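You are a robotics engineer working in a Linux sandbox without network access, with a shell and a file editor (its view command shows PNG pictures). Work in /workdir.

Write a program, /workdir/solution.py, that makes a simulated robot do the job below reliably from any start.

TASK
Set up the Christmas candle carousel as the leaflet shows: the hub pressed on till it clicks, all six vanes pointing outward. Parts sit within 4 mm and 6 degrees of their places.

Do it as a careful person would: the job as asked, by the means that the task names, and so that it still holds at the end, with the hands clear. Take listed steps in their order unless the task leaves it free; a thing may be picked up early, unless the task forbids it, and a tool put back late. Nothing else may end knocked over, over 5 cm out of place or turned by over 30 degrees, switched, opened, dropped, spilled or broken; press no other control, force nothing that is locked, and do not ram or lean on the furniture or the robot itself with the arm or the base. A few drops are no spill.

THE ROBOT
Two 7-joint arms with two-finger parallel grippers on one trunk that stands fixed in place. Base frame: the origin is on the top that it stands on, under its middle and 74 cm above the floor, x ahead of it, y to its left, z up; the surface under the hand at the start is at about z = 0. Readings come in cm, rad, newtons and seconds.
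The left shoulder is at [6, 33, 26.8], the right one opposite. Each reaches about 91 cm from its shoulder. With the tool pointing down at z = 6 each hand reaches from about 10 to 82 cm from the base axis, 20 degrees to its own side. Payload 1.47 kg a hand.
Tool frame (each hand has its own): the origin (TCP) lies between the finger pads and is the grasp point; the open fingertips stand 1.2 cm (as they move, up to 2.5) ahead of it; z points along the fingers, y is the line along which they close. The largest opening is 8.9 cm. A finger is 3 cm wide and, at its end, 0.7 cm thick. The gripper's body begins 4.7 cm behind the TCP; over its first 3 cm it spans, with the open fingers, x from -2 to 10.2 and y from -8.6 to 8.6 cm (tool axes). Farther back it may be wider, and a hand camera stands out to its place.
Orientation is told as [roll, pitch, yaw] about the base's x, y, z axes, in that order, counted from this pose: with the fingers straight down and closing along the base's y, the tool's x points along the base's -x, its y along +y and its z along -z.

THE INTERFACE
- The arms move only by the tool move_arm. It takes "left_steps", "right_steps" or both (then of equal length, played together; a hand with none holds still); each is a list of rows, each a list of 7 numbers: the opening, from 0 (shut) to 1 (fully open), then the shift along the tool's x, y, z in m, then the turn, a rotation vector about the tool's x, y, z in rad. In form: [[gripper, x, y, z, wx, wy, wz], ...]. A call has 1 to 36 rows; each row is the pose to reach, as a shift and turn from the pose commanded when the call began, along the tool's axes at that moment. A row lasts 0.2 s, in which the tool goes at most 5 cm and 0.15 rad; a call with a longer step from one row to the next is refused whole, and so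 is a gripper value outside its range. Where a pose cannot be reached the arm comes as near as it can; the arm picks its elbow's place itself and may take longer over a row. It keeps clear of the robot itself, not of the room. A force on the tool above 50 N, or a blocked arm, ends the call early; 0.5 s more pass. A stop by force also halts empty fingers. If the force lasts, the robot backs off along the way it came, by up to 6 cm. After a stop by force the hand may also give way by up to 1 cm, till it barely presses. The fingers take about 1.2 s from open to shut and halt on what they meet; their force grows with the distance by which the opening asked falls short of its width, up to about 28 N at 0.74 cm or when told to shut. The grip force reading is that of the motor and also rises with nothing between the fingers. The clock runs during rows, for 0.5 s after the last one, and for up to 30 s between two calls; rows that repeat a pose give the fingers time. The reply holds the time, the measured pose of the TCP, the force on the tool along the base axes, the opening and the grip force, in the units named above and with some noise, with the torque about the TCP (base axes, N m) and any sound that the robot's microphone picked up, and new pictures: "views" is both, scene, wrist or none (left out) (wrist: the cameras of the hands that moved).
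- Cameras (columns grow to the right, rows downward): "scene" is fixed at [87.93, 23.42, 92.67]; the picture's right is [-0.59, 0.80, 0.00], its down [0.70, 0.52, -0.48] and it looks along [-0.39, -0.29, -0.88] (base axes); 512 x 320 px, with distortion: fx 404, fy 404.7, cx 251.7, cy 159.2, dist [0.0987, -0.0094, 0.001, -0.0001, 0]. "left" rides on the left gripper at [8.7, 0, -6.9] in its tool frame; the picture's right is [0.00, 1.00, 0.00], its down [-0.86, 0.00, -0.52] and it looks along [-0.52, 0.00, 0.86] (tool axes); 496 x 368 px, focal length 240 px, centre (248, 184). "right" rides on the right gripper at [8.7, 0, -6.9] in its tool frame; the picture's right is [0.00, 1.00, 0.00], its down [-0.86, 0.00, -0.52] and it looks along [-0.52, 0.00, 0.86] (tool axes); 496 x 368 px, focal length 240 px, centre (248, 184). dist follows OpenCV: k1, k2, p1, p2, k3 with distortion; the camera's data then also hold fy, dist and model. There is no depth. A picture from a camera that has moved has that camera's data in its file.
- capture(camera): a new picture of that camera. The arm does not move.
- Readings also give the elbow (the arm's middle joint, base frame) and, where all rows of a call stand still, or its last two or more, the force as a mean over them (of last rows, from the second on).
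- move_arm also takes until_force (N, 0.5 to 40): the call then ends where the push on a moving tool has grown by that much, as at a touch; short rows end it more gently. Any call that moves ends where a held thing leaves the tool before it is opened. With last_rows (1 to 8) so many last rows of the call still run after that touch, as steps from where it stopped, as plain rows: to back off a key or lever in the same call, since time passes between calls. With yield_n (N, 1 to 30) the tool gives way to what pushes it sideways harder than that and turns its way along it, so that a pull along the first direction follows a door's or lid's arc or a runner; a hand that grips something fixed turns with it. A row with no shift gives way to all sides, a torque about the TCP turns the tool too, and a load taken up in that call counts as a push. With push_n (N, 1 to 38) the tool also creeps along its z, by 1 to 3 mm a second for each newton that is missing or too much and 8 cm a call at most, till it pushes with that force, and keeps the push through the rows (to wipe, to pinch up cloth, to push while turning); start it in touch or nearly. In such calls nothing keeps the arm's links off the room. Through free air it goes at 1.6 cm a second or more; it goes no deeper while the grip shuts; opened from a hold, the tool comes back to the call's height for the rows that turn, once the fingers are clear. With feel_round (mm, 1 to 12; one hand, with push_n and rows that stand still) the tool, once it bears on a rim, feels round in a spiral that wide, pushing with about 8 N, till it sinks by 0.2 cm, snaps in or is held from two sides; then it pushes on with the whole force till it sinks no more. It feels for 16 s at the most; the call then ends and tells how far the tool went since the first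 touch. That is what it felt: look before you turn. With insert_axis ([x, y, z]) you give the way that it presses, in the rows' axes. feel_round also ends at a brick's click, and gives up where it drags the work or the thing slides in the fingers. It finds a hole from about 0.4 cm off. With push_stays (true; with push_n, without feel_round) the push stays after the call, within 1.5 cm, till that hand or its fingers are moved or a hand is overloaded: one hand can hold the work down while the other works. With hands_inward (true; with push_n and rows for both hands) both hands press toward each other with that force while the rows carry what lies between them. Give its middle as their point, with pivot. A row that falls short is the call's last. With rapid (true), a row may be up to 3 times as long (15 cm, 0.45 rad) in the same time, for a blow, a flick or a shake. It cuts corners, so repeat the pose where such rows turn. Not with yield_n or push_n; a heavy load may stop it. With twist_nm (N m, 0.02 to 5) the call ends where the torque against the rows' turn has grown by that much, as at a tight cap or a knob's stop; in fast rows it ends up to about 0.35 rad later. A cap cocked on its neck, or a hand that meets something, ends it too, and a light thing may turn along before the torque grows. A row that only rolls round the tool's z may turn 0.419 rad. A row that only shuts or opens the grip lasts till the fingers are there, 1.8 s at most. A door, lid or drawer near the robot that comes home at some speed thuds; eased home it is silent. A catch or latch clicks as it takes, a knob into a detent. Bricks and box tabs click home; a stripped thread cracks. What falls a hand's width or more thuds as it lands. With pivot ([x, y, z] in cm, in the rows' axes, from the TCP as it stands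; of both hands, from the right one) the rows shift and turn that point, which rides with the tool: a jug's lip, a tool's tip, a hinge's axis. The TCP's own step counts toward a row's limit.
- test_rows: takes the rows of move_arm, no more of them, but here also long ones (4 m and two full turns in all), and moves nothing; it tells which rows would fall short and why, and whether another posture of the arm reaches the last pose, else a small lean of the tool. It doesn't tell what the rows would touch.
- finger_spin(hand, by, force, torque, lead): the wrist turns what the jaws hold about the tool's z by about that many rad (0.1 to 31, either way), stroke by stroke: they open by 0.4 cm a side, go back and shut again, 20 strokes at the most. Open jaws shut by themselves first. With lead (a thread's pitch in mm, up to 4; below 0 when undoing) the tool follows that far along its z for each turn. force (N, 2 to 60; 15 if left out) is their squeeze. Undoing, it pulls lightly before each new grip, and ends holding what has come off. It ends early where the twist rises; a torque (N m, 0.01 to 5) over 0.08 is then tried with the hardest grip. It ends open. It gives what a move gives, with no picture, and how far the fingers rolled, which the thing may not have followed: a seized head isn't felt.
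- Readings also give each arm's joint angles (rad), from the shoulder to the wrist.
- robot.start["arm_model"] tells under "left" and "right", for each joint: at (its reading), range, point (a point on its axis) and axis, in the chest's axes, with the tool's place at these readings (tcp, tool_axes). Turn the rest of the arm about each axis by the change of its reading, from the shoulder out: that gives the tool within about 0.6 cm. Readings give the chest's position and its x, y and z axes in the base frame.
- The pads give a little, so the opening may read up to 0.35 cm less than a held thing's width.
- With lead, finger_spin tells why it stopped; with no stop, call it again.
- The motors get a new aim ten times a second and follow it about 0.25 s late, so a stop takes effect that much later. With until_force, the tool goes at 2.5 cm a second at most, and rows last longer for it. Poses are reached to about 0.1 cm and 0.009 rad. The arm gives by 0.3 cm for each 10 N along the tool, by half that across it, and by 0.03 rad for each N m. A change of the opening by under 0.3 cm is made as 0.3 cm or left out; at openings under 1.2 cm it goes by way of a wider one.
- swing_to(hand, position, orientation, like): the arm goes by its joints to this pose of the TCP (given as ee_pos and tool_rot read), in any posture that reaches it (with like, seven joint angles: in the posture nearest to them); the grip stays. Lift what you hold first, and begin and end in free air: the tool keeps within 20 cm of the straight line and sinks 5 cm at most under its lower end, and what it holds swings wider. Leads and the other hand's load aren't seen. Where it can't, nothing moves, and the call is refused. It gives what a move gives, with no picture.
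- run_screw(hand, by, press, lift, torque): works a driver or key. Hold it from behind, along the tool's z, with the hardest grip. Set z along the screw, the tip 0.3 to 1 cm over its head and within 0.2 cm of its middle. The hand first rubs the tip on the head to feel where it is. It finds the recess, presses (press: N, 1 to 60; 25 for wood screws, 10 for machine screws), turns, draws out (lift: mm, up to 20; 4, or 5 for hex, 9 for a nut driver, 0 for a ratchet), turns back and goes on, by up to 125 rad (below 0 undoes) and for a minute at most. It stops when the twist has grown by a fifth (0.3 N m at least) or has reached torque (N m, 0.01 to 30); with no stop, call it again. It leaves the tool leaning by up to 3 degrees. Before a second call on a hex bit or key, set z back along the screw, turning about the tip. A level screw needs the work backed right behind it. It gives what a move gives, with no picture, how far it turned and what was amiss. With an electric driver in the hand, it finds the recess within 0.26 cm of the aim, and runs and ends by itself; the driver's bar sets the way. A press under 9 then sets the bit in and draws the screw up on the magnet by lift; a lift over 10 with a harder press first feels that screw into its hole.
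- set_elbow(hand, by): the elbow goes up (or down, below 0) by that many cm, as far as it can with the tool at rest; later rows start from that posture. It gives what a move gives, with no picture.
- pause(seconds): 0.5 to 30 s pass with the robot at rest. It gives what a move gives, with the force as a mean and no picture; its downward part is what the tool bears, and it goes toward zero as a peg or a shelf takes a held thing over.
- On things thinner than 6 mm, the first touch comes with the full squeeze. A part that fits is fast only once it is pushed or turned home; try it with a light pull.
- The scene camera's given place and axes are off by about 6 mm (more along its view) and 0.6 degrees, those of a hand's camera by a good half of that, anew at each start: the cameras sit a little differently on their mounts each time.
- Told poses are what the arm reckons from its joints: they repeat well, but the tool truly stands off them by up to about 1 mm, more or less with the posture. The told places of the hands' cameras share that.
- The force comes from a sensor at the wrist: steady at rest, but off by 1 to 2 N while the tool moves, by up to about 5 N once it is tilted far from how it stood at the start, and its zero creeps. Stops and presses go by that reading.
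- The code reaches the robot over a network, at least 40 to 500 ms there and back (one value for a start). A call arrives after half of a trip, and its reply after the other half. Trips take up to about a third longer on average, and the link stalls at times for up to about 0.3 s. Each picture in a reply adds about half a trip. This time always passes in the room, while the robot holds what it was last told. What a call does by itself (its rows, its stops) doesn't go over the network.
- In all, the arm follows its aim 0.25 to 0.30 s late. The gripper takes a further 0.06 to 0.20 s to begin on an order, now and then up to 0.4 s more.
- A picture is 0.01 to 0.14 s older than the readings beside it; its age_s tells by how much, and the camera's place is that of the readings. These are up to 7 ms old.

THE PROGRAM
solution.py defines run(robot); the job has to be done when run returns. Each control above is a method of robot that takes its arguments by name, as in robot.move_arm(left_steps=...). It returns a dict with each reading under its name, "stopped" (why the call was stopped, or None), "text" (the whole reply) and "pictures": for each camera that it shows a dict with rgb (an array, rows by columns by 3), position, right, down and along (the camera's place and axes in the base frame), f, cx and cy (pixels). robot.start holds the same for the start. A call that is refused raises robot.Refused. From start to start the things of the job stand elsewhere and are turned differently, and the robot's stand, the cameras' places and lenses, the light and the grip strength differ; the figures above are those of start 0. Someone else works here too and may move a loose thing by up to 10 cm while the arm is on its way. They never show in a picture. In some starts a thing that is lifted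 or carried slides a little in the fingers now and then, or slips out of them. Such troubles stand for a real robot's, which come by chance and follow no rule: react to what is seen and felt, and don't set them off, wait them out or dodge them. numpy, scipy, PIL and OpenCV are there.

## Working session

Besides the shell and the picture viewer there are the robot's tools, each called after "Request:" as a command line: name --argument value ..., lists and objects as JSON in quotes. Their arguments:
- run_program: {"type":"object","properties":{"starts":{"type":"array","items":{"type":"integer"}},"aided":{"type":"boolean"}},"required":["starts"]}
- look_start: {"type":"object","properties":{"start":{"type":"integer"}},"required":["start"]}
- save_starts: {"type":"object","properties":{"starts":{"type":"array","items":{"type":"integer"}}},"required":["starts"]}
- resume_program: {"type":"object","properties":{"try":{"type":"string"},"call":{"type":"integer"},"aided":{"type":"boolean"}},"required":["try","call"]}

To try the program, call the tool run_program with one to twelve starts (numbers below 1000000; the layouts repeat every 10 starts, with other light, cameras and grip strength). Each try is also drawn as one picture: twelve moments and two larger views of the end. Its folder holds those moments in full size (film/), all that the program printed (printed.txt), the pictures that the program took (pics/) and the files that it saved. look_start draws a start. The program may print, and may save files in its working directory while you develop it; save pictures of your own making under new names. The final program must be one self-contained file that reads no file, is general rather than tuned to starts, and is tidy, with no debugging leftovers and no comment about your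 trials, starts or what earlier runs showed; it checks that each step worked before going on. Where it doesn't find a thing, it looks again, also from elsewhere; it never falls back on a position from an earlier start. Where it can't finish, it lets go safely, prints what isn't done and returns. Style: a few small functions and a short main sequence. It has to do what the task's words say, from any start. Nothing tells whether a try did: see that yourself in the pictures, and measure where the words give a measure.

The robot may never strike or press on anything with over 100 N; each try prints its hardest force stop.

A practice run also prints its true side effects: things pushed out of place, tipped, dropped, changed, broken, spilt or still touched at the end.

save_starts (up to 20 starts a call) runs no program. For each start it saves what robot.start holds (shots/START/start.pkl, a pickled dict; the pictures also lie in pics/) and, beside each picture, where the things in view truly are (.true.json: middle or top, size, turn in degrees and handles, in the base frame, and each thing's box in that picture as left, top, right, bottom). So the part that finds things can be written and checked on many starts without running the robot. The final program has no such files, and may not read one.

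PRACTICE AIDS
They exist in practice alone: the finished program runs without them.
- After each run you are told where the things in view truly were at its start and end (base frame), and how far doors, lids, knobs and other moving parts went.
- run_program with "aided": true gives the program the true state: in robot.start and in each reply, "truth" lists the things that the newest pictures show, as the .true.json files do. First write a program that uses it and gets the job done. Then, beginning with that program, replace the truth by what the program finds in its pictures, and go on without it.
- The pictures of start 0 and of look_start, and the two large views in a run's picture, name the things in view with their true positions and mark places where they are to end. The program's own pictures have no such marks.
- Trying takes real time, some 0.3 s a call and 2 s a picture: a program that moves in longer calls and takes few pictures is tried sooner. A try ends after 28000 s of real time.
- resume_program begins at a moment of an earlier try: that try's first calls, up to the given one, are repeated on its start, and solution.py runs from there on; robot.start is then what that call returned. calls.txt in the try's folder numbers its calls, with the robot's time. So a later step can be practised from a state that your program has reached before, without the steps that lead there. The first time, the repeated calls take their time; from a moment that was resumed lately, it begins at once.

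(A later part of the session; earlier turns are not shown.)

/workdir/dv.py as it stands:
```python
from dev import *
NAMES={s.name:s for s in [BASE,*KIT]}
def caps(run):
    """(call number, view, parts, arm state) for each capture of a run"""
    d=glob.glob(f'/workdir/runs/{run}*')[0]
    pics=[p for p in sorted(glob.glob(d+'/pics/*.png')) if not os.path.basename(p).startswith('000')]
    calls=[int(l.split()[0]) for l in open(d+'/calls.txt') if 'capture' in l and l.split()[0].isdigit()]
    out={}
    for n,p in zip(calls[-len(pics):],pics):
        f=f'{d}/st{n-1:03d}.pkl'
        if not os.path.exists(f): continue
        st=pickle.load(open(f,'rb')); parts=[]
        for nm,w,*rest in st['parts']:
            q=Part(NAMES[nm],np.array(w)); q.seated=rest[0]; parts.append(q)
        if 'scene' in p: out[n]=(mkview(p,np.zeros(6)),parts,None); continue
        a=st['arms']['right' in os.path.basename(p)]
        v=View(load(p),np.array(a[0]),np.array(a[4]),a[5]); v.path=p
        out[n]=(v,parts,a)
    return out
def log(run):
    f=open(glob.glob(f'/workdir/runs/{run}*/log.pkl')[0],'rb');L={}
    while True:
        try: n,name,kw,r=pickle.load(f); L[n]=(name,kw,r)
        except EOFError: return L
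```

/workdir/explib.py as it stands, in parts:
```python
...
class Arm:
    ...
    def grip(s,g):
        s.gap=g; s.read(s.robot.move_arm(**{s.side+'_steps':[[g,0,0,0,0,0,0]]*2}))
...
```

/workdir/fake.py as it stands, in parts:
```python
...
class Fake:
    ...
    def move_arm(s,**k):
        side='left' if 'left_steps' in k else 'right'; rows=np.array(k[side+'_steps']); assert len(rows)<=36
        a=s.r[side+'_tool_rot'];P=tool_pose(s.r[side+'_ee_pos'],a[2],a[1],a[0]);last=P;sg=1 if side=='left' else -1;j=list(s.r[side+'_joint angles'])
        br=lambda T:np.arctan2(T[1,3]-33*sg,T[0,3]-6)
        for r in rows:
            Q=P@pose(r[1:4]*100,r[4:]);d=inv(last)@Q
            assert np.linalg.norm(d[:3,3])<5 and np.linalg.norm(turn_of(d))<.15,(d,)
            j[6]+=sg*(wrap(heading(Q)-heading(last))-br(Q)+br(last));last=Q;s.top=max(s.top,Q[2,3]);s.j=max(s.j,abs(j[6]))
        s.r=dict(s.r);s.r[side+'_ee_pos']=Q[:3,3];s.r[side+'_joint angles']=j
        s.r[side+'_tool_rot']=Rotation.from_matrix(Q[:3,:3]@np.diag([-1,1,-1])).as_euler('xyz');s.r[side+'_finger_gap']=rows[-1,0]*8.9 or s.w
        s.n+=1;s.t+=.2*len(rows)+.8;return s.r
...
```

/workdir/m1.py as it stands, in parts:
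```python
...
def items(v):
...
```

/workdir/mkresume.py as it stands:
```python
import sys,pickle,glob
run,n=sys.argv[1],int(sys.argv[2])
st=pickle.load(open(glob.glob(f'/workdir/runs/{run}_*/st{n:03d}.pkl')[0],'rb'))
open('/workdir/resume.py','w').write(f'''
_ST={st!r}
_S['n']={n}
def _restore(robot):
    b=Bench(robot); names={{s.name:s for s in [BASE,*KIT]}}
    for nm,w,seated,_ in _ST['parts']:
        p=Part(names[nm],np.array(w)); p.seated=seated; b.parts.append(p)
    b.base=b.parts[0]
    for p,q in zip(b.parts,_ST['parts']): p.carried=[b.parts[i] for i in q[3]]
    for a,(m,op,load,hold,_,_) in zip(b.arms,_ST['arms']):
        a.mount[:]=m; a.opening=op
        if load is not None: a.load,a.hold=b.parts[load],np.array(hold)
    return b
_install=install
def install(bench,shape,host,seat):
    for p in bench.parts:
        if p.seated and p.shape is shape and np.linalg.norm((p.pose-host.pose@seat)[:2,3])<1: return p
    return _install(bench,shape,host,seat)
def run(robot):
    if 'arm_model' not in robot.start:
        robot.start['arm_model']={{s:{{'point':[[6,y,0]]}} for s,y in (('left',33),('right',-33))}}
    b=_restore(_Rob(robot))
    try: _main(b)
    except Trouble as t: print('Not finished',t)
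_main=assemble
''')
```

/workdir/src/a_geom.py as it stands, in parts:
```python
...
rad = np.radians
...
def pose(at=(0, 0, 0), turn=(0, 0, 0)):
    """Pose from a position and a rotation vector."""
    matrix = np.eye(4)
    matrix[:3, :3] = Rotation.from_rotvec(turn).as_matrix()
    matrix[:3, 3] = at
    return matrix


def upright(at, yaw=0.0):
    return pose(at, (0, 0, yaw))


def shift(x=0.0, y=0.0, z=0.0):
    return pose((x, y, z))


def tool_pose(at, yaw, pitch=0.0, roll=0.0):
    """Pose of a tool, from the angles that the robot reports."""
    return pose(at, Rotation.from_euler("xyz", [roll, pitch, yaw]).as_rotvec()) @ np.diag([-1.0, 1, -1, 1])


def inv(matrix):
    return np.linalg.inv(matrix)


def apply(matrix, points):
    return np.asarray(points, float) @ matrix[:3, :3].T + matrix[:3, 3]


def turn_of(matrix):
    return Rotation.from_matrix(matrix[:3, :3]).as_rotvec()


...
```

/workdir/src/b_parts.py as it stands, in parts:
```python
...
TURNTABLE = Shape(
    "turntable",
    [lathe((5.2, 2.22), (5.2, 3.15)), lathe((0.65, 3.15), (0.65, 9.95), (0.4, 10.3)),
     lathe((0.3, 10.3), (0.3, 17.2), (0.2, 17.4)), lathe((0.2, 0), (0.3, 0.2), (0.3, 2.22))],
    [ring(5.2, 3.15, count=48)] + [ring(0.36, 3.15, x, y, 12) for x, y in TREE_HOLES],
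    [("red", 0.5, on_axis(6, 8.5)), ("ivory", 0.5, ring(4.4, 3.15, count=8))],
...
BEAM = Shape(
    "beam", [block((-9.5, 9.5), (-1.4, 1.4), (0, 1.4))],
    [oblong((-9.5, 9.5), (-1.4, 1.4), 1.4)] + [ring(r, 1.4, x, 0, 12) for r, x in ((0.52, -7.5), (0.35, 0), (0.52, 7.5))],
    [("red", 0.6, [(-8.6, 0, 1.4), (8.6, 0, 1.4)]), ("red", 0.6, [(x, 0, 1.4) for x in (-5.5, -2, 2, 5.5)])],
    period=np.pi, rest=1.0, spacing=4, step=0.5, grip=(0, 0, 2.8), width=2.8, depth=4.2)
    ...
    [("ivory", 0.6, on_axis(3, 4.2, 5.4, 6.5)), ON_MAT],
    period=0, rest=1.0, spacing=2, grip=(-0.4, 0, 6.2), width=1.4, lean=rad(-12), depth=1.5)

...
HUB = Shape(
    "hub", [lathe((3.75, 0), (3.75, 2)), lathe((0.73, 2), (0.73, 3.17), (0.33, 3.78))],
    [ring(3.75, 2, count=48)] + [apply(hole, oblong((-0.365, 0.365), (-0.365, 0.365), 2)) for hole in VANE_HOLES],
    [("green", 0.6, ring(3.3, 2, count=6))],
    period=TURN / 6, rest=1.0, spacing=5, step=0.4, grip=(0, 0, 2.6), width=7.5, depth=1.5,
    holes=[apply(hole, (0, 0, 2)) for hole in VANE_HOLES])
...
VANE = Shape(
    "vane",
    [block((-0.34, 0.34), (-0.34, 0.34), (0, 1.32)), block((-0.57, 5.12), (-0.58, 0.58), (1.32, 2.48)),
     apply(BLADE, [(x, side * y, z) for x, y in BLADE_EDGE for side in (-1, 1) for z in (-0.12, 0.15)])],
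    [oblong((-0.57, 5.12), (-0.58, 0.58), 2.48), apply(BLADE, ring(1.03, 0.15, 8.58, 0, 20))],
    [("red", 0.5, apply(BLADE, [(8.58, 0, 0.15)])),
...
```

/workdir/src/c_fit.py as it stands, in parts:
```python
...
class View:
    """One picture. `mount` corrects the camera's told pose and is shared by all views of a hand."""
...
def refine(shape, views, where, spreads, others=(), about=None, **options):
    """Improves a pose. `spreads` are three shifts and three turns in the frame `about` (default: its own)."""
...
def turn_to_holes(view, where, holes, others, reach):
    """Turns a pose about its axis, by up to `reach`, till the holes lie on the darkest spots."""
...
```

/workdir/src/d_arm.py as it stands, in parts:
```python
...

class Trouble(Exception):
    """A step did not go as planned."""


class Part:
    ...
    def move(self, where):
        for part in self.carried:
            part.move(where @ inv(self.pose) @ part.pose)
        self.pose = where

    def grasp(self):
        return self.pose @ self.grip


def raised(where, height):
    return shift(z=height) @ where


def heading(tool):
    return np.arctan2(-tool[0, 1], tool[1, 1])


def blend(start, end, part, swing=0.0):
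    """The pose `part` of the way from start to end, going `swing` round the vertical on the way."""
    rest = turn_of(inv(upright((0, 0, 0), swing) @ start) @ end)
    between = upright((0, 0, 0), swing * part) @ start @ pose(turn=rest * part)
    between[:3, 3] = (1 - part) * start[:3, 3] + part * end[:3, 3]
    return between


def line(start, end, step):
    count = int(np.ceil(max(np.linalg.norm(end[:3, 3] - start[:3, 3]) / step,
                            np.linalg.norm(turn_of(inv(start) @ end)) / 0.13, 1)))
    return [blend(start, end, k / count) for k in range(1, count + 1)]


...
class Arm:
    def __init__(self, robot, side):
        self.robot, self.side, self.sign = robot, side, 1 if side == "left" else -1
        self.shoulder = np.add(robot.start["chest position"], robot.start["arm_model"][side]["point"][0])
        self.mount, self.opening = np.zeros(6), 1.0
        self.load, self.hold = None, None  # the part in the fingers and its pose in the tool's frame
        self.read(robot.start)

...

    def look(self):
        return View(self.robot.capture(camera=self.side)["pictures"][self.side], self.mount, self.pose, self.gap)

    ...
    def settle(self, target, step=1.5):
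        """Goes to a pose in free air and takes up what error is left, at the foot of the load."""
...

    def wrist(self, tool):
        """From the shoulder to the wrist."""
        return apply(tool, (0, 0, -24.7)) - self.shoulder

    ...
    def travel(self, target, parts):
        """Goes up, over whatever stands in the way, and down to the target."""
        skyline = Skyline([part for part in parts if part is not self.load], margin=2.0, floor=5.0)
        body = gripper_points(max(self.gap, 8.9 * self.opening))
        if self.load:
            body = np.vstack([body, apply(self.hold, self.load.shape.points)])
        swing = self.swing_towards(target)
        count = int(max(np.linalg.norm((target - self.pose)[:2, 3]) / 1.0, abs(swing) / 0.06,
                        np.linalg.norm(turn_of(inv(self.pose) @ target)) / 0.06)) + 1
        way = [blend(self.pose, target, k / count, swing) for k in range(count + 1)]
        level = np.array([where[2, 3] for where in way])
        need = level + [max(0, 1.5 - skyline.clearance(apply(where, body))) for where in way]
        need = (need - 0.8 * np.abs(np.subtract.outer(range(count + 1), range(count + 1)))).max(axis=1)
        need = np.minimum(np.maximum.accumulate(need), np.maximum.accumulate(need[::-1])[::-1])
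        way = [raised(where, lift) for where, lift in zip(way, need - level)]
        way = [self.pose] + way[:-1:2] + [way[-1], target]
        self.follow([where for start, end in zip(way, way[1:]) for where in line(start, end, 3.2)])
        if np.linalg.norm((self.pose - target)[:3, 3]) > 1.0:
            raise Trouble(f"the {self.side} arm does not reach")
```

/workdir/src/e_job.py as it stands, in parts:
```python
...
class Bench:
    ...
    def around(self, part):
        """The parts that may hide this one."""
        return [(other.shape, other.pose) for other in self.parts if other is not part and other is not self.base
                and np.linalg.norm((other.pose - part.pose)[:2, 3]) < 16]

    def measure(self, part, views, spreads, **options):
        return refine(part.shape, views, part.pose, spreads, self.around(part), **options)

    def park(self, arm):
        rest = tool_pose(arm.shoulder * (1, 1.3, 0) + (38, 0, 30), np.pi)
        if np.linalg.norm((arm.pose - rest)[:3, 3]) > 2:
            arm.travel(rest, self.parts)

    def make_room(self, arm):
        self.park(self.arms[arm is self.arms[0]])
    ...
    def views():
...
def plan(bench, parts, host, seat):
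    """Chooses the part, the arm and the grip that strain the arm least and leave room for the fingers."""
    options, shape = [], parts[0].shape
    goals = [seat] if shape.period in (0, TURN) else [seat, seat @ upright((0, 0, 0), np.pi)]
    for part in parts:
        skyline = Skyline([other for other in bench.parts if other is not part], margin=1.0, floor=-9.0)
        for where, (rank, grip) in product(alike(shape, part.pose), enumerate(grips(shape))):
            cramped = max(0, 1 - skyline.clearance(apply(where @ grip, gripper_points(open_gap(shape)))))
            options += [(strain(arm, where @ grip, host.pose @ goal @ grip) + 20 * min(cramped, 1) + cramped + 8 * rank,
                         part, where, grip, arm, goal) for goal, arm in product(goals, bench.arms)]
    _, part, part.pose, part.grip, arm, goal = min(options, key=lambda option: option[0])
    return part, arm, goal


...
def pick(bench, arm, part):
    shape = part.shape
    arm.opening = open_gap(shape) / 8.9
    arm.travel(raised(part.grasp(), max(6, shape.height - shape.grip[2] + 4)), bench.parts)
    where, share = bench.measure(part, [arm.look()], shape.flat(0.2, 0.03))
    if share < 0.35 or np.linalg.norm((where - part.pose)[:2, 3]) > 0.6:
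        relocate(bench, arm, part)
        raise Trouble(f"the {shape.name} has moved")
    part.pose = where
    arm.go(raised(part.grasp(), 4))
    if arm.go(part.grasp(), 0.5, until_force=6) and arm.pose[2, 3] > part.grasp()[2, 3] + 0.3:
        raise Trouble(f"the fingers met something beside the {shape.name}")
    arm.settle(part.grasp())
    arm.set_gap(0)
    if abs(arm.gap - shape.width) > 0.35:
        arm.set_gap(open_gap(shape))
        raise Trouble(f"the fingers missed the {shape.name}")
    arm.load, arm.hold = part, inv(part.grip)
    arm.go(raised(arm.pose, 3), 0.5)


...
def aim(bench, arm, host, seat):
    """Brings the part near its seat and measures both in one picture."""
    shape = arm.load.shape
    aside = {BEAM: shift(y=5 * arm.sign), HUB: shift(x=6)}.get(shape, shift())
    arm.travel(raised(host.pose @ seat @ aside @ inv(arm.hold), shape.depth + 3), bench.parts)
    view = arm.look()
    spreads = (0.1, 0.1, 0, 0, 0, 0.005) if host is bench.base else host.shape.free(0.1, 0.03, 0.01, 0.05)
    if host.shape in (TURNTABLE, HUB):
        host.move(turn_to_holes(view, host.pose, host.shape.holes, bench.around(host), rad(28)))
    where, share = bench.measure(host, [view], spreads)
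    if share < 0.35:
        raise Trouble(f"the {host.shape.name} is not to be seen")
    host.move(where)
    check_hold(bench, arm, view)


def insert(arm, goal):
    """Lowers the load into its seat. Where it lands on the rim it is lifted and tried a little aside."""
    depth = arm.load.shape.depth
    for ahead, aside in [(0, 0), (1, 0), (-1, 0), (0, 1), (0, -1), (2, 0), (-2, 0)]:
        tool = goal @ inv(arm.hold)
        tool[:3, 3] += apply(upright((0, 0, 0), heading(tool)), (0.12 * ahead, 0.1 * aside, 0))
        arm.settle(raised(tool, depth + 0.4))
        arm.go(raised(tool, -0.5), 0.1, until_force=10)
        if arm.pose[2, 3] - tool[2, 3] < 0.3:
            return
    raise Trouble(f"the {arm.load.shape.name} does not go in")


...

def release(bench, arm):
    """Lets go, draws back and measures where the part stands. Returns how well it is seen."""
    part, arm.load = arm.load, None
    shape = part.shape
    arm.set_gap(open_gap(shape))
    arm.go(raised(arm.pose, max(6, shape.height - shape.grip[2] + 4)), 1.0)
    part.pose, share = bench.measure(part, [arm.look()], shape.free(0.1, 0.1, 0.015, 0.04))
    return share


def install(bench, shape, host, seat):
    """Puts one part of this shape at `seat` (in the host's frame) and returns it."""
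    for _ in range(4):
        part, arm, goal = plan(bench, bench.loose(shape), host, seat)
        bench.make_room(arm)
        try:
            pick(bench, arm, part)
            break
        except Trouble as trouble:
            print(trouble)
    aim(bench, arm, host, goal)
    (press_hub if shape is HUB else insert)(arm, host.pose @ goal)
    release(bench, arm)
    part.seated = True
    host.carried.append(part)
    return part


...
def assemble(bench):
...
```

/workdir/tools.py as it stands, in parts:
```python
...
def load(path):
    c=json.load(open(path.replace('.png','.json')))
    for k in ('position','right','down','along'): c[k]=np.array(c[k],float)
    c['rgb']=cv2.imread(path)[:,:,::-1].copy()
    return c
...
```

```bash
cd /workdir && python3 - <<'E'
from dv import *
L=log('011_start1')
st=pickle.load(open('shots/1/start.pkl','rb'))
def P(r,s): a=r[s+'_tool_rot'];return tool_pose(r[s+'_ee_pos'],a[2],a[1],a[0])
cmd={s:P(st,s) for s in('left','right')}
for n,(nm,kw,r) in L.items():
    if nm!='move_arm': continue
    s='left' if 'left_steps' in kw else 'right';row_=np.array(kw[s+'_steps'][-1])
    cmd[s]=cmd[s]@pose(row_[1:4]*100,row_[4:]);m=P(r,s)
    e=m[:3,3]-cmd[s][:3,3];w=turn_of(m@inv(cmd[s]))
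    if n<68 or 92<n<135: print(n,s[0],len(kw[s+'_steps']),'step',np.linalg.norm(row_[1:4]*100).round(2),'e',e.round(2),(w*1000).round(0),np.array(r[s+'_joint angles']),(r['stopped'] or '')[:10])
    if r['stopped']: cmd[s]=m
E
```

```text
1 r 21 step 13.79 e [ 0.    0.07 -0.03] [ 1.  1. -3.] [ 0.672 -0.483 -0.644  2.18  -0.288  1.368 -0.742] 
2 r 10 step 5.51 e [ 0.02  0.04 -0.03] [4. 3. 3.] [ 0.485 -0.37  -0.63   2.124 -0.218  1.328 -0.063] 
3 l 17 step 27.19 e [-0.07  0.03  0.03] [-2. -2.  2.] [ 0.695  0.827  0.265  0.874 -0.197  1.459 -0.67 ] 
5 l 17 step 8.79 e [ 0.02  0.02 -0.01] [ 2.  2. -3.] [ 0.766  0.831  0.005  1.077 -0.003  1.239  0.764] 
7 l 17 step 8.8 e [-0.03  0.06  0.02] [-2.  1. -4.] [ 0.942  0.625 -0.267  1.213  0.162  1.319  2.255] 
9 l 17 step 4.69 e [-0.01  0.03  0.03] [-2. -2. -0.] [ 0.77   0.86   0.002  0.712 -0.002  1.567  0.773] 
11 l 11 step 15.09 e [-0.    0.05 -0.01] [ 0. -2.  4.] [ 0.592  0.487 -0.026  1.18   0.01   1.475  0.571] 
13 l 13 step 19.99 e [-0.01  0.   -0.01] [ 2. -2.  2.] [ 0.365  0.168 -0.127  1.632  0.021  1.346  0.232] 
15 l 17 step 26.35 e [0.04 0.04 0.01] [ 4. -2.  0.] [ 0.192 -0.314 -0.386  2.128 -0.122  1.309 -0.147] 
16 r 20 step 33.9 e [ 0.02  0.07 -0.03] [ 1.  1. -2.] [ 0.831  0.154 -0.407  1.897  0.063  1.105 -1.164] 
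18 r 17 step 8.59 e [ 0.03  0.04 -0.03] [ 3.  5. -3.] [ 0.942  0.323 -0.607  1.958  0.23   0.93   0.22 ] 
20 r 17 step 8.73 e [ 0.05 -0.01 -0.01] [ 1. -0.  5.] [ 1.178  0.105 -0.85   1.983  0.086  1.087  1.857] 
22 r 17 step 4.65 e [ 0.04  0.05 -0.03] [ 3. -2. -2.] [ 1.038  0.206 -0.719  1.782  0.147  1.204  0.284] 
24 r 11 step 15.13 e [-0.05 -0.02 -0.08] [ 2.  1. -6.] [ 0.841  0.157 -0.798  1.696  0.113  1.339  0.026] 
26 r 13 step 19.96 e [-0.03  0.07 -0.1 ] [0. 5. 0.] [ 0.531  0.276 -0.935  1.611  0.222  1.372 -0.436] 
28 r 10 step 13.77 e [ 0.03  0.   -0.04] [-1.  5.  4.] [ 0.672 -0.431 -0.771  2.121 -0.305  1.349  0.014] 
29 l 14 step 22.46 e [-0.02  0.02 -0.04] [ 1. -6.  0.] [ 0.358 -0.234 -0.068  2.29  -0.014  1.08   0.305] 
31 l 2 step 2.44 e [ 0.01  0.07 -0.  ] [ 3. -2.  1.] [ 0.354 -0.199 -0.068  2.327 -0.017  1.018  0.304] 
32 l 10 step 4.04 e [0.01 0.05 0.03] [5. 2. 3.] [ 0.353 -0.143 -0.066  2.393 -0.014  0.894  0.302] 
33 l 2 step 0.05 e [-0.01  0.02  0.06] [ 2. -2.  3.] [ 0.353 -0.148 -0.068  2.402 -0.009  0.883  0.297] 
34 l 2 step 0.04 e [-0.04 -0.02 -0.01] [-1. -6.  3.] [ 0.353 -0.147 -0.068  2.403 -0.009  0.881  0.297] 
35 l 2 step 0.09 e [0.02 0.02 0.01] [ 1. -2. -4.] [ 0.353 -0.141 -0.068  2.391 -0.014  0.894  0.291] 
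36 l 2 step 0.07 e [0.07 0.07 0.02] [ 3.  1. -3.] [ 0.351 -0.141 -0.066  2.393 -0.014  0.894  0.3  ] 
37 l 2 step 0.0 e [ 0.06  0.06 -0.  ] [ 3.  1. -3.] [ 0.353 -0.141 -0.066  2.393 -0.012  0.892  0.298] 
38 l 7 step 3.0 e [0.07 0.04 0.01] [ 3.  1. -3.] [ 0.349 -0.185 -0.063  2.344 -0.016  0.986  0.302] 
39 l 24 step 36.22 e [-0.03  0.03 -0.02] [-3. -3. -2.] [ 0.716  0.675  0.127  1.075 -0.082  1.386  0.827] 
41 l 3 step 2.67 e [ 0.01  0.05 -0.04] [-2.  0. -0.] [ 0.716  0.693  0.126  1.122 -0.082  1.333  0.838] 
42 l 2 step 0.05 e [ 0.04  0.06 -0.07] [-0.  3.  2.] [ 0.716  0.693  0.126  1.122 -0.082  1.333  0.838] 
43 l 2 step 0.04 e [-0.   -0.01  0.02] [1. 7. 4.] [ 0.717  0.693  0.126  1.121 -0.082  1.335  0.84 ] 
44 l 2 step 0.12 e [-0.01  0.06  0.  ] [ 3. -3. -2.] [ 0.717  0.677  0.124  1.148 -0.089  1.312  0.834] 
45 l 32 step 3.09 e [0.07 0.07 0.56] [-2. -7.  0.] [ 0.712  0.693  0.124  1.197 -0.084  1.25   0.84 ] 
46 l 2 step 0.0 e [0.07 0.08 0.56] [-0. -7.  0.] [ 0.712  0.693  0.124  1.197 -0.084  1.25   0.84 ] 
47 l 8 step 6.4 e [-0.05  0.05  0.03] [ 5. -2. -2.] [ 0.723  0.696  0.126  1.019 -0.082  1.429  0.836] 
49 l 17 step 29.47 e [0.04 0.09 0.01] [2. 1. 1.] [ 0.326  0.414 -0.068  1.892  0.564  0.817  1.45 ] 
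51 l 2 step 1.86 e [-0.02  0.01 -0.02] [ 0. -4. -0.] [ 0.325  0.438 -0.058  1.916  0.588  0.764  1.419] 
52 l 9 step 3.97 e [-0.01  0.04  0.03] [ 5. -4. -0.] [ 0.316  0.517 -0.04   1.913  0.621  0.7    1.374] 
53 l 2 step 0.06 e [0.01 0.08 0.08] [ 3.  3. -1.] [ 0.311  0.52  -0.038  1.908  0.625  0.709  1.37 ] 
54 l 2 step 0.06 e [0.02 0.01 0.03] [ 1. -4. -2.] [ 0.312  0.517 -0.035  1.92   0.632  0.688  1.361] 
55 l 2 step 0.09 e [ 0.07  0.08 -0.03] [-1.  3. -3.] [ 0.309  0.522 -0.038  1.909  0.627  0.709  1.368] 
56 l 2 step 0.11 e [0.06 0.02 0.04] [ 4.  3. -3.] [ 0.318  0.517 -0.04   1.913  0.621  0.698  1.375] 
57 l 2 step 0.0 e [0.06 0.04 0.04] [-3. -4. -3.] [ 0.312  0.515 -0.035  1.92   0.632  0.691  1.363] 
58 l 7 step 3.0 e [-0.    0.07  0.01] [-3. -4. -3.] [ 0.321  0.454 -0.052  1.92   0.597  0.745  1.405] 
59 l 21 step 14.09 e [ 0.03 -0.    0.  ] [-1. -2.  1.] [ 0.506  0.866  0.211  1.037 -0.164  1.646  0.005] 
60 l 26 step 14.37 e [ 0.04  0.07 -0.07] [-5.  2. -0.] [ 0.483  0.532  0.51   1.751 -0.792  0.82  -1.707] 
62 l 3 step 2.53 e [ 0.06  0.08 -0.07] [-1.  1. -3.] [ 0.51   0.579  0.482  1.747 -0.838  0.799 -1.665] 
63 l 2 step 0.04 e [ 0.05  0.02 -0.08] [2. 1. 2.] [ 0.515  0.581  0.482  1.744 -0.838  0.806 -1.656] 
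64 l 2 step 0.06 e [ 0.04  0.06 -0.02] [ 5. -0. -1.] [ 0.51   0.578  0.483  1.747 -0.836  0.801 -1.667] 
65 l 2 step 0.07 e [ 0.01  0.03 -0.07] [ 8. -1. -4.] [ 0.511  0.579  0.482  1.747 -0.84   0.799 -1.663] 
66 l 18 step 1.67 e [-0.04  0.05  1.1 ] [-5. -1. -5.] [ 0.508  0.581  0.478  1.763 -0.85   0.771 -1.648] stopped in
67 l 2 step 0.58 e [-0.04 -0.02 -0.01] [ 5. -3.  7.] [ 0.517  0.583  0.478  1.738 -0.838  0.81  -1.656] 
94 r 2 step 1.91 e [-0.32  0.03 -0.23] [-2.  0.  3.] [ 0.887  0.672 -0.45   1.623  0.834  0.86   1.574] 
95 r 10 step 4.0 e [-0.32  0.02 -0.17] [-2.  0.  1.] [ 0.857  0.74  -0.41   1.618  0.88   0.808  1.525] 
96 r 2 step 0.06 e [-0.29  0.02 -0.19] [-2.  0. -0.] [ 0.857  0.742 -0.408  1.618  0.88   0.808  1.524] 
97 r 2 step 0.03 e [-0.26  0.01 -0.21] [-2.  0.  7.] [ 0.853  0.744 -0.407  1.614  0.878  0.812  1.518] 
98 r 2 step 0.04 e [-0.22  0.   -0.17] [-2.  0.  5.] [ 0.857  0.74  -0.408  1.62   0.88   0.808  1.525] 
99 r 2 step 0.05 e [-0.19 -0.   -0.15] [-2.  0.  3.] [ 0.857  0.74  -0.408  1.62   0.88   0.808  1.525] 
100 r 2 step 0.0 e [-0.23  0.01 -0.16] [-2.  0.  3.] [ 0.857  0.74  -0.408  1.621  0.88   0.806  1.525] 
101 r 7 step 3.0 e [-0.24  0.01 -0.18] [-2.  0.  3.] [ 0.869  0.688 -0.431  1.62   0.838  0.85   1.566] 
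102 r 20 step 18.45 e [-0.16 -0.02 -0.22] [-5.  4.  0.] [ 0.555  0.639 -0.323  1.429  0.284  1.484  0.175] 
104 r 3 step 2.54 e [-0.15 -0.02 -0.14] [1. 7. 7.] [ 0.557  0.674 -0.307  1.445  0.272  1.435  0.127] 
105 r 2 step 0.09 e [-0.12 -0.01 -0.16] [1. 3. 3.] [ 0.562  0.67  -0.311  1.454  0.271  1.424  0.14 ] 
106 r 2 step 0.03 e [-0.09  0.01 -0.13] [-7.  6.  8.] [ 0.562  0.677 -0.309  1.438  0.265  1.44   0.138] 
107 r 19 step 1.75 e [-0.04 -0.02  0.23] [-1.  5.  4.] [ 0.553  0.688 -0.302  1.463  0.279  1.398  0.131] 
108 r 2 step 0.0 e [-0.04 -0.03  0.25] [1. 7. 3.] [ 0.552  0.689 -0.302  1.459  0.279  1.401  0.131] 
109 r 7 step 6.0 e [-0.19 -0.   -0.11] [-1.  7.  4.] [ 0.55   0.62  -0.304  1.405  0.255  1.52   0.155] 
111 r 17 step 23.17 e [-0.19 -0.03 -0.07] [-3. 10.  8.] [ 1.005  0.199 -0.215  1.887  0.049  1.065  1.292] 
113 r 2 step 2.16 e [-0.22 -0.13 -0.16] [0. 6. 3.] [ 1.004  0.213 -0.209  1.937  0.052  0.991  1.297] 
114 r 9 step 3.91 e [-0.19 -0.13 -0.15] [2. 5. 6.] [ 1.056  0.274 -0.267  1.979  0.093  0.897  1.262] 
115 r 2 step 0.06 e [-0.22 -0.02 -0.16] [-3. 10.  3.] [ 1.058  0.281 -0.265  1.969  0.093  0.911  1.272] 
116 r 2 step 0.12 e [-0.25 -0.05 -0.16] [-1.  9.  6.] [ 1.058  0.271 -0.265  1.983  0.091  0.895  1.264] 
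117 r 2 step 0.04 e [-0.29 -0.07 -0.17] [0. 8. 9.] [ 1.058  0.272 -0.265  1.983  0.091  0.895  1.264] 
118 r 2 step 0.04 e [-0.23 -0.03 -0.18] [2. 7. 6.] [ 1.058  0.276 -0.267  1.979  0.091  0.897  1.271] 
119 r 2 step 0.0 e [-0.26 -0.05 -0.08] [0. 8. 6.] [ 1.058  0.274 -0.267  1.976  0.091  0.902  1.272] 
120 r 7 step 3.0 e [-0.25 -0.04 -0.13] [2. 7. 4.] [ 1.058  0.232 -0.267  1.943  0.073  0.974  1.285] 
121 r 20 step 27.59 e [-0.08 -0.04 -0.15] [-2.  4.  4.] [ 0.737  0.052 -0.487  2.075  0.023  1.021  1.812] 
123 r 3 step 2.69 e [-0.13 -0.   -0.14] [-1.  4.  5.] [ 0.731  0.079 -0.48   2.128  0.044  0.937  1.798] 
124 r 2 step 0.06 e [-0.16  0.03 -0.12] [0. 4. 7.] [ 0.731  0.079 -0.48   2.128  0.044  0.937  1.798] 
125 r 2 step 0.05 e [-0.12 -0.03 -0.11] [1. 4. 9.] [ 0.73   0.082 -0.482  2.126  0.045  0.937  1.794] 
126 r 2 step 0.07 e [-0.14  0.03 -0.09] [ 2.  3. 10.] [ 0.731  0.079 -0.48   2.128  0.044  0.937  1.798] 
127 r 24 step 2.22 e [-0.05 -0.01  0.44] [ 1. 10.  7.] [ 0.721  0.113 -0.475  2.14   0.065  0.901  1.784] stopped in
128 r 2 step 0.0 e [0.   0.01 0.  ] [ 0. -0.  0.] [ 0.721  0.113 -0.475  2.14   0.065  0.901  1.784] 
129 r 8 step 6.2 e [-0.06  0.02 -0.02] [ 0. -0.  0.] [ 0.721  0.028 -0.468  2.044  0.012  1.072  1.822] 
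131 r 25 step 33.53 e [ 0.    0.01 -0.07] [-3.  2.  1.] [ 0.935  0.354 -0.058  1.667  0.023  1.124 -0.176] 
133 r 2 step 2.15 e [ 0.01 -0.01 -0.  ] [-0. -2.  1.] [ 0.935  0.367 -0.054  1.712  0.021  1.058 -0.173] 
134 r 10 step 4.07 e [-0.05  0.03 -0.02] [-4. -0.  1.] [ 0.929  0.417 -0.045  1.756  0.023  0.97  -0.175] 
```

```bash
cd /workdir && python3 - <<'E'
def sub(f,a,b):
    s=open(f).read(); assert s.count(a)==1,(f,a,s.count(a)); open(f,'w').write(s.replace(a,b))
s=open('src/d_arm.py').read()
a=s.index('        self.read(robot.start)');b=s.index('    def wrist(self')
s=s[:a]+'''        self.sounds = []
        self.read(robot.start)
        self.command = self.pose  # rows count from the commanded pose, which the readings scatter about

    def read(self, reply):
        roll, pitch, yaw = reply[self.side + "_tool_rot"]
        self.pose = tool_pose(reply[self.side + "_ee_pos"], yaw, pitch, roll)
        self.gap, self.force = reply[self.side + "_finger_gap"], np.array(reply[self.side + "_contact_force"])
        self.wrist_angle = reply[self.side + "_joint angles"][6]
        self.sounds += [str(reply["heard"])] if reply.get("heard") else []
        if self.load:
            self.load.move(self.pose @ self.hold)

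    def look(self):
        return View(self.robot.capture(camera=self.side)["pictures"][self.side], self.mount, self.pose, self.gap)

    def call(self, poses, **options):
        """One call with a row for each pose. Returns why it was stopped, if it was."""
        steps = [inv(self.command) @ where for where in poses + poses[-1:]]
        rows = [[float(v) for v in (self.opening, *step[:3, 3] / 100, *turn_of(step))] for step in steps]
        try:
            reply = self.robot.move_arm(**{self.side + "_steps": rows}, **options)
        except self.robot.Refused as refusal:
            raise Trouble(f"a move was refused: {refusal}")
        force = self.force
        self.read(reply)
        if reply["stopped"] or "push_n" in options:
            self.command = self.pose
        elif self.force[2] - force[2] > 2:
            self.command = poses[-1]
        else:
            error = np.linalg.norm((self.pose - poses[-1])[:3, 3])
            self.command = blend(poses[-1], self.pose, max(0.25, error ** 2 / (error ** 2 + 0.015)))
        return reply["stopped"]

    def follow(self, poses, **options):
        """Goes through the poses. Returns whether a touch that was asked for ended it."""
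        while poses:
            turns_far = max(np.linalg.norm(turn_of(inv(self.command) @ where)) for where in poses[:35]) > 2.9
            count = 20 if turns_far else 35
            stopped, poses = self.call(poses[:count], **options), poses[count:]
            if stopped and "as much as was asked" not in stopped:
                raise Trouble(stopped)
            if stopped:
                return True
        return False

    def go(self, target, step=3.0, **options):
        return self.follow(line(self.command, target, step), **options)

    def reach(self, target, step=1.5):
        """Goes straight to a pose in free air and makes sure of being there."""
        for _ in range(3):
            self.go(target, step)
            if np.linalg.norm((self.pose - target)[:3, 3]) < 0.15:
                return
        if np.linalg.norm((self.pose - target)[:3, 3]) > 0.3:
            raise Trouble(f"the {self.side} arm does not reach")

    def set_gap(self, gap):
        self.opening = min(gap / 8.9, 1.0)
        self.follow([self.command])

'''+s[b:]
s=s.replace("way = [self.pose] + way[:-1:2]","way = [self.command] + way[:-1:2]")
open('src/d_arm.py','w').write(s)

s=open('src/e_job.py').read()
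s=s.replace('''    def measure(self, part, views, spreads, **options):
        return refine(part.shape, views, part.pose, spreads, self.around(part), **options)
''','''    def measure(self, part, views, spreads, **options):
        """The part's pose as these views show it, and the share of its outline that they bear out."""
        shape, others = part.shape, self.around(part)
        where, share = refine(shape, views, part.pose, spreads, others, **options)
        if len(part.carried) < len(shape.holes):
            where = turn_to_holes(views[-1], where, shape.holes, others, shape.period / 2)
            where, share = refine(shape, views, where, spreads, others, **options)
        return where, share
''')
s=s.replace('''    if host.shape in (TURNTABLE, HUB):
        host.move(turn_to_holes(view, host.pose, host.shape.holes, bench.around(host), rad(28)))
''','')
s=s.replace("    arm.settle(part.grasp())\n","")
s=s.replace("    arm.go(raised(part.grasp(), 4))\n","    arm.reach(raised(part.grasp(), 4))\n")
s=s.replace("8 * rank","15 * rank")
s=s.replace('''    aside = {BEAM: shift(y=5 * arm.sign), HUB: shift(x=6)}.get(shape, shift())
''','''    aside = {BEAM: shift(y=5 * arm.sign), HUB: shift(x=6)}.get(shape, shift())
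    if shape is VANE and arm.load.grip[0, 0] > 0:
        aside = shift(-2.6, 6.5)
''')
a=s.index('def insert(');b=s.index('def release(')
s=s[:a]+'''NUDGES = [(0, 0), (0, 0), (1, 0), (-1, 0), (0, 1), (0, -1), (2, 0), (-2, 0)]


def insert(bench, arm, host, seat):
    """Lowers the load into its seat. Where it lands on the rim it is lifted and tried a little aside."""
    shape = arm.load.shape
    for ahead, aside in NUDGES:
        aim(bench, arm, host, seat)
        tool = host.pose @ seat @ inv(arm.hold)
        tool[:3, 3] += apply(upright((0, 0, 0), heading(tool)), (0.1 * ahead, 0.08 * aside, 0))
        arm.reach(raised(tool, shape.depth + 0.5))
        arm.go(raised(tool, -0.25), 0.1, until_force=7)
        if arm.pose[2, 3] - tool[2, 3] < 0.35:
            arm.go(raised(arm.command, arm.pose[2, 3] - arm.command[2, 3]))
            return
        arm.go(raised(tool, shape.depth + 1))
    raise Trouble(f"the {shape.name} does not go in")


def press_home(arm, hub):
    """Presses on the hub's knob with the shut fingers, harder and harder, till it clicks."""
    on_knob = tool_pose(apply(hub.pose, (0, 0, HUB.height + FINGERTIP)), heading(arm.pose))
    arm.reach(raised(on_knob, 1))
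    arm.set_gap(0)
    arm.go(raised(on_knob, -1), 0.1, until_force=6)
    for force in (15, 25, 33, 38, 38):
        if not arm.clicked():
            arm.follow([arm.command] * 8, push_n=force)
    arm.go(raised(on_knob, 4), 0.5)


'''+s[b:]
s=s.replace('''    aim(bench, arm, host, goal)
    (press_hub if shape is HUB else insert)(arm, host.pose @ goal)
    release(bench, arm)
''','''    arm.sounds.clear()
    insert(bench, arm, host, goal)
    release(bench, arm)
    if shape is HUB:
        press_home(arm, part)
''')
open('src/e_job.py','w').write(s)
sub('src/d_arm.py','''    def look(self):''','''    def clicked(self):
        return any(word in sound for sound in self.sounds for word in ("snap", "click"))

    def look(self):''')
sub('src/d_arm.py','class Trouble(Exception):','FINGERTIP = 2.55  # from the TCP, when shut\n\n\nclass Trouble(Exception):')
sub('src/b_parts.py','lean=rad(-12), depth=1.5)','lean=rad(-12), depth=1.65)')
sub('fake.py',"s.r=dict(s.r);s.r[side+'_ee_pos']","s.r=dict(s.r,stopped=None);s.r[side+'_ee_pos']")
E
python3 fake.py | head -19 | tail -9
cat > extra.py <<'E'
def _main(b):
    hub=[p for p in b.parts if p.shape is HUB][0]; hub.pose=upright((51.97,-13.58,19.04),rad(89.7)); hub.seated=True
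    assemble(b)
E
ls runs/011_start1/st26*; python3 - <<'E'
import re
s=open('/workdir/mkresume.py').read()
s=s.replace("glob.glob(f'/workdir/runs/{run}_*/st","glob.glob(f'/workdir/runs/{run}*/st")
open('/workdir/mkresume.py','w').write(s)
E
python3 mkresume.py 011_start1 268 && ./build.sh devhook.py resume.py extra.py
```

```text
hub left [52.8 22.5  6.6] yaw 150 str 48 tw -0.3 -> [ 46.8 -13.5  21.2] yaw 90 str 65 tw -0.7 top 26 j 0.8
vane right [ 38.3 -44.6   9.4] yaw 90 str 35 tw -1.2 -> [ 50.4 -11.4  23.1] yaw -150 str 54 tw 0.1 top 28 j 1.7
vane right [ 38.3 -31.6   9.4] yaw -90 str 33 tw 1.5 -> [ 50.4 -15.5  23.1] yaw -30 str 52 tw 2.2 top 28 j 1.8
vane right [ 48.3 -44.6   9.4] yaw -90 str 44 tw 1.8 -> [46.8 -9.4 23.1] yaw 90 str 52 tw -2.1 top 28 j 2.5
vane right [ 58.3 -44.6   9.4] yaw -90 str 54 tw 1.8 -> [ 46.8 -17.6  23.1] yaw -90 str 48 tw 1.2 top 28 j 1.3
vane right [ 58.3 -31.6   9.4] yaw 90 str 53 tw -1.6 -> [ 43.2 -11.4  23.1] yaw -30 str 48 tw 2.1 top 28 j 2.0
vane right [ 48.3 -31.6   9.4] yaw -90 str 43 tw 1.5 -> [ 43.2 -15.5  23.1] yaw -150 str 46 tw 0.1 top 28 j 1.1
215 597.0000000000001
turntable left [44.3 21.7 19.3] yaw 180 str 43 tw 0.3 -> [ 51.8 -13.5  17.8] yaw 180 str 67 tw 0.8 top 30 j 0.8
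runs/011_start1/st266.pkl
runs/011_start1/st268.pkl
runs/011_start1/st269.pkl
995 solution.py
```

Request:
resume_program --try "011_start1" --call 268 --aided true

```text
start 1: the program crashed; ended at 714 s after 83 calls; force stops 0; side effects: carousel vane3 is still touched; picture: runs/012_start1/film.png
truly, at the start (base frame, cm): white turntable middle [44.3, 21.7, 10.0], turned 90.0 degrees; wooden fir tree middle [58.8, 4.5, 4.3], turned 90.0 degrees; wooden fir tree middle [58.8, 11.5, 4.3], turned 90.0 degrees; turned pillar middle [41.8, 4.5, 8.7], turned 90.0 degrees; turned pillar middle [41.8, 11.0, 8.7], turned 90.0 degrees; red cross beam middle [65.8, 15.5, 1.7], turned 90.0 degrees; short ivory candle middle [50.3, 3.0, 4.6], turned 90.0 degrees; short ivory candle middle [51.5, 7.5, 4.6], turned 90.0 degrees; short ivory candle middle [50.3, 12.0, 4.6], turned 90.0 degrees; short ivory candle middle [51.5, 16.5, 4.6], turned 90.0 degrees; wooden vane middle [63.3, -35.1, 4.0], turned -90.0 degrees; wooden vane middle [53.3, -35.1, 4.0], turned -90.0 degrees; wooden vane middle [43.3, -35.1, 4.0], turned -90.0 degrees; wooden vane middle [63.3, -48.1, 4.0], turned -90.0 degrees; wooden vane middle [53.3, -48.1, 4.0], turned -90.0 degrees; wooden vane middle [43.3, -48.1, 4.0], turned -90.0 degrees
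truly, at the end (base frame, cm): white turntable middle [52.1, -14.2, 12.0], turned 99.0 degrees; wooden fir tree middle [55.5, -13.3, 8.4], turned -171.0 degrees; wooden fir tree middle [48.5, -14.5, 8.6], turned -173.0 degrees; turned pillar middle [52.1, -21.6, 10.4], turned 31.0 degrees; turned pillar middle [52.0, -6.6, 10.4], turned 121.0 degrees; red cross beam middle [52.2, -14.6, 17.0], turned 90.0 degrees; short ivory candle middle [58.4, -20.0, 6.6], turned 0.0 degrees; short ivory candle middle [58.3, -7.0, 6.6], turned 120.0 degrees; short ivory candle middle [45.4, -7.0, 6.6], turned 60.0 degrees; short ivory candle middle [45.4, -20.0, 6.6], turned 30.0 degrees; wooden vane middle [45.4, -12.0, 21.7], turned 156.0 degrees; wooden vane middle [53.3, -35.1, 4.0], turned -90.0 degrees; wooden vane middle [59.6, -18.1, 20.6], turned -23.0 degrees; wooden vane middle [53.3, -22.7, 20.4], turned -84.0 degrees; wooden vane middle [51.6, -7.3, 21.9], turned 96.0 degrees; wooden vane middle [58.7, -10.4, 21.3], turned 37.0 degrees
est [-0.08  0.04  0.  ] yaw-90.0 tilt0
   #331 t670 r {'until_force': 6} [63.42, -31.5, 6.41] F[-0.1, -0.2, -0.2] g2.81 el[25.6, -31.4, 49.1] j7 1.559 
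  #336 fit hub [ 51.99 -13.45  19.02] yaw89.1 tilt[-1.2 -0.2] moved[ 0.04 -0.02  0.03] [-0.7  0.1 -0.2] share 0.73
  #336 fit vane [ 48.73 -18.95  23.94] yaw149.2 tilt[-1.3 -1.7] moved[ 0.02 -0.12 -0.06] [-1.6  0.1  0. ] share 0.48 TRUE-est [ 0.01 -0.13 -0.12] yaw149.0 tilt3
   #338 t688 r {'until_force': 7} [48.44, -11.38, 25.09] F[-0.1, -0.6, 0.6] g1.2 el[11.02, -30.48, 55.99] j7 -2.112 stopped in row 12 (right hand): touch
  #341 fit hub [ 51.99 -13.45  19.03] yaw89.6 tilt[-1.4 -0.1] moved[-0.01  0.    0.02] [-0.2  0.2  0.5] share 0.76
  #341 fit vane [ 48.61 -19.    23.84] yaw149.1 tilt[-1.8 -0.9] moved[-0.01 -0.03 -0.03] [-0.9  0.1 -0. ] share 0.55 TRUE-est [ 0.04 -0.11 -0.14] yaw149.0 tilt3
   #343 t698 r {'until_force': 7} [48.34, -11.28, 23.84] F[-1.6, 0.6, 4.8] g1.2 el[11.38, -30.4, 55.99] j7 -2.108 
  release #344 at [ 49.66 -12.18  19.68] yaw149.7 tilt[-1.4  0. ]
  #347 fit vane [ 49.66 -12.15  19.63] yaw149.5 tilt[-2.1  0.1] moved[ 0.02 -0.02 -0.05] [-0.3  0.6 -0.1] share 0.64 TRUE-est [ 0.02 -0.15 -0.07] yaw150.0 tilt3
PICK #347 vane right [ 53.44 -29.98   2.3 ] yaw-90.5 tilt[0. 0.]
the right arm does not reach
PICK #348 vane right [ 53.44 -29.98   2.3 ] yaw-90.5 tilt[0. 0.]
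the right arm does not reach
PICK #349 vane right [ 53.44 -29.98   2.3 ] yaw-90.5 tilt[0. 0.]
the right arm does not reach
PICK #350 vane right [ 53.44 -29.98   2.3 ] yaw-90.5 tilt[0. 0.]
the right arm does not reach
Traceback (most recent call last):
  File "solution.py", line 990, in run
    try: _main(b)
         ~~~~~^^^
  File "solution.py", line 995, in _main
    assemble(b)
    ~~~~~~~~^^^
  File "solution.py", line 895, in assemble
    install(bench, VANE, hub, hole @ seat_at(VANE, 0, 0, 2.0))
    ~~~~~~~^^^^^^^^^^^^^^^^^^^^^^^^^^^^^^^^^^^^^^^^^^^^^^^^^^^
  File "solution.py", line 985, in install
    return _install(bench,shape,host,seat)
  File "solution.py", line 867, in install
    insert(bench, arm, host, goal)
    ~~~~~~^^^^^^^^^^^^^^^^^^^^^^^^
  File "solution.py", line 820, in insert
    shape = arm.load.shape
            ^^^^^^^^^^^^^^
AttributeError: 'NoneType' object has no attribute 'shape'
```

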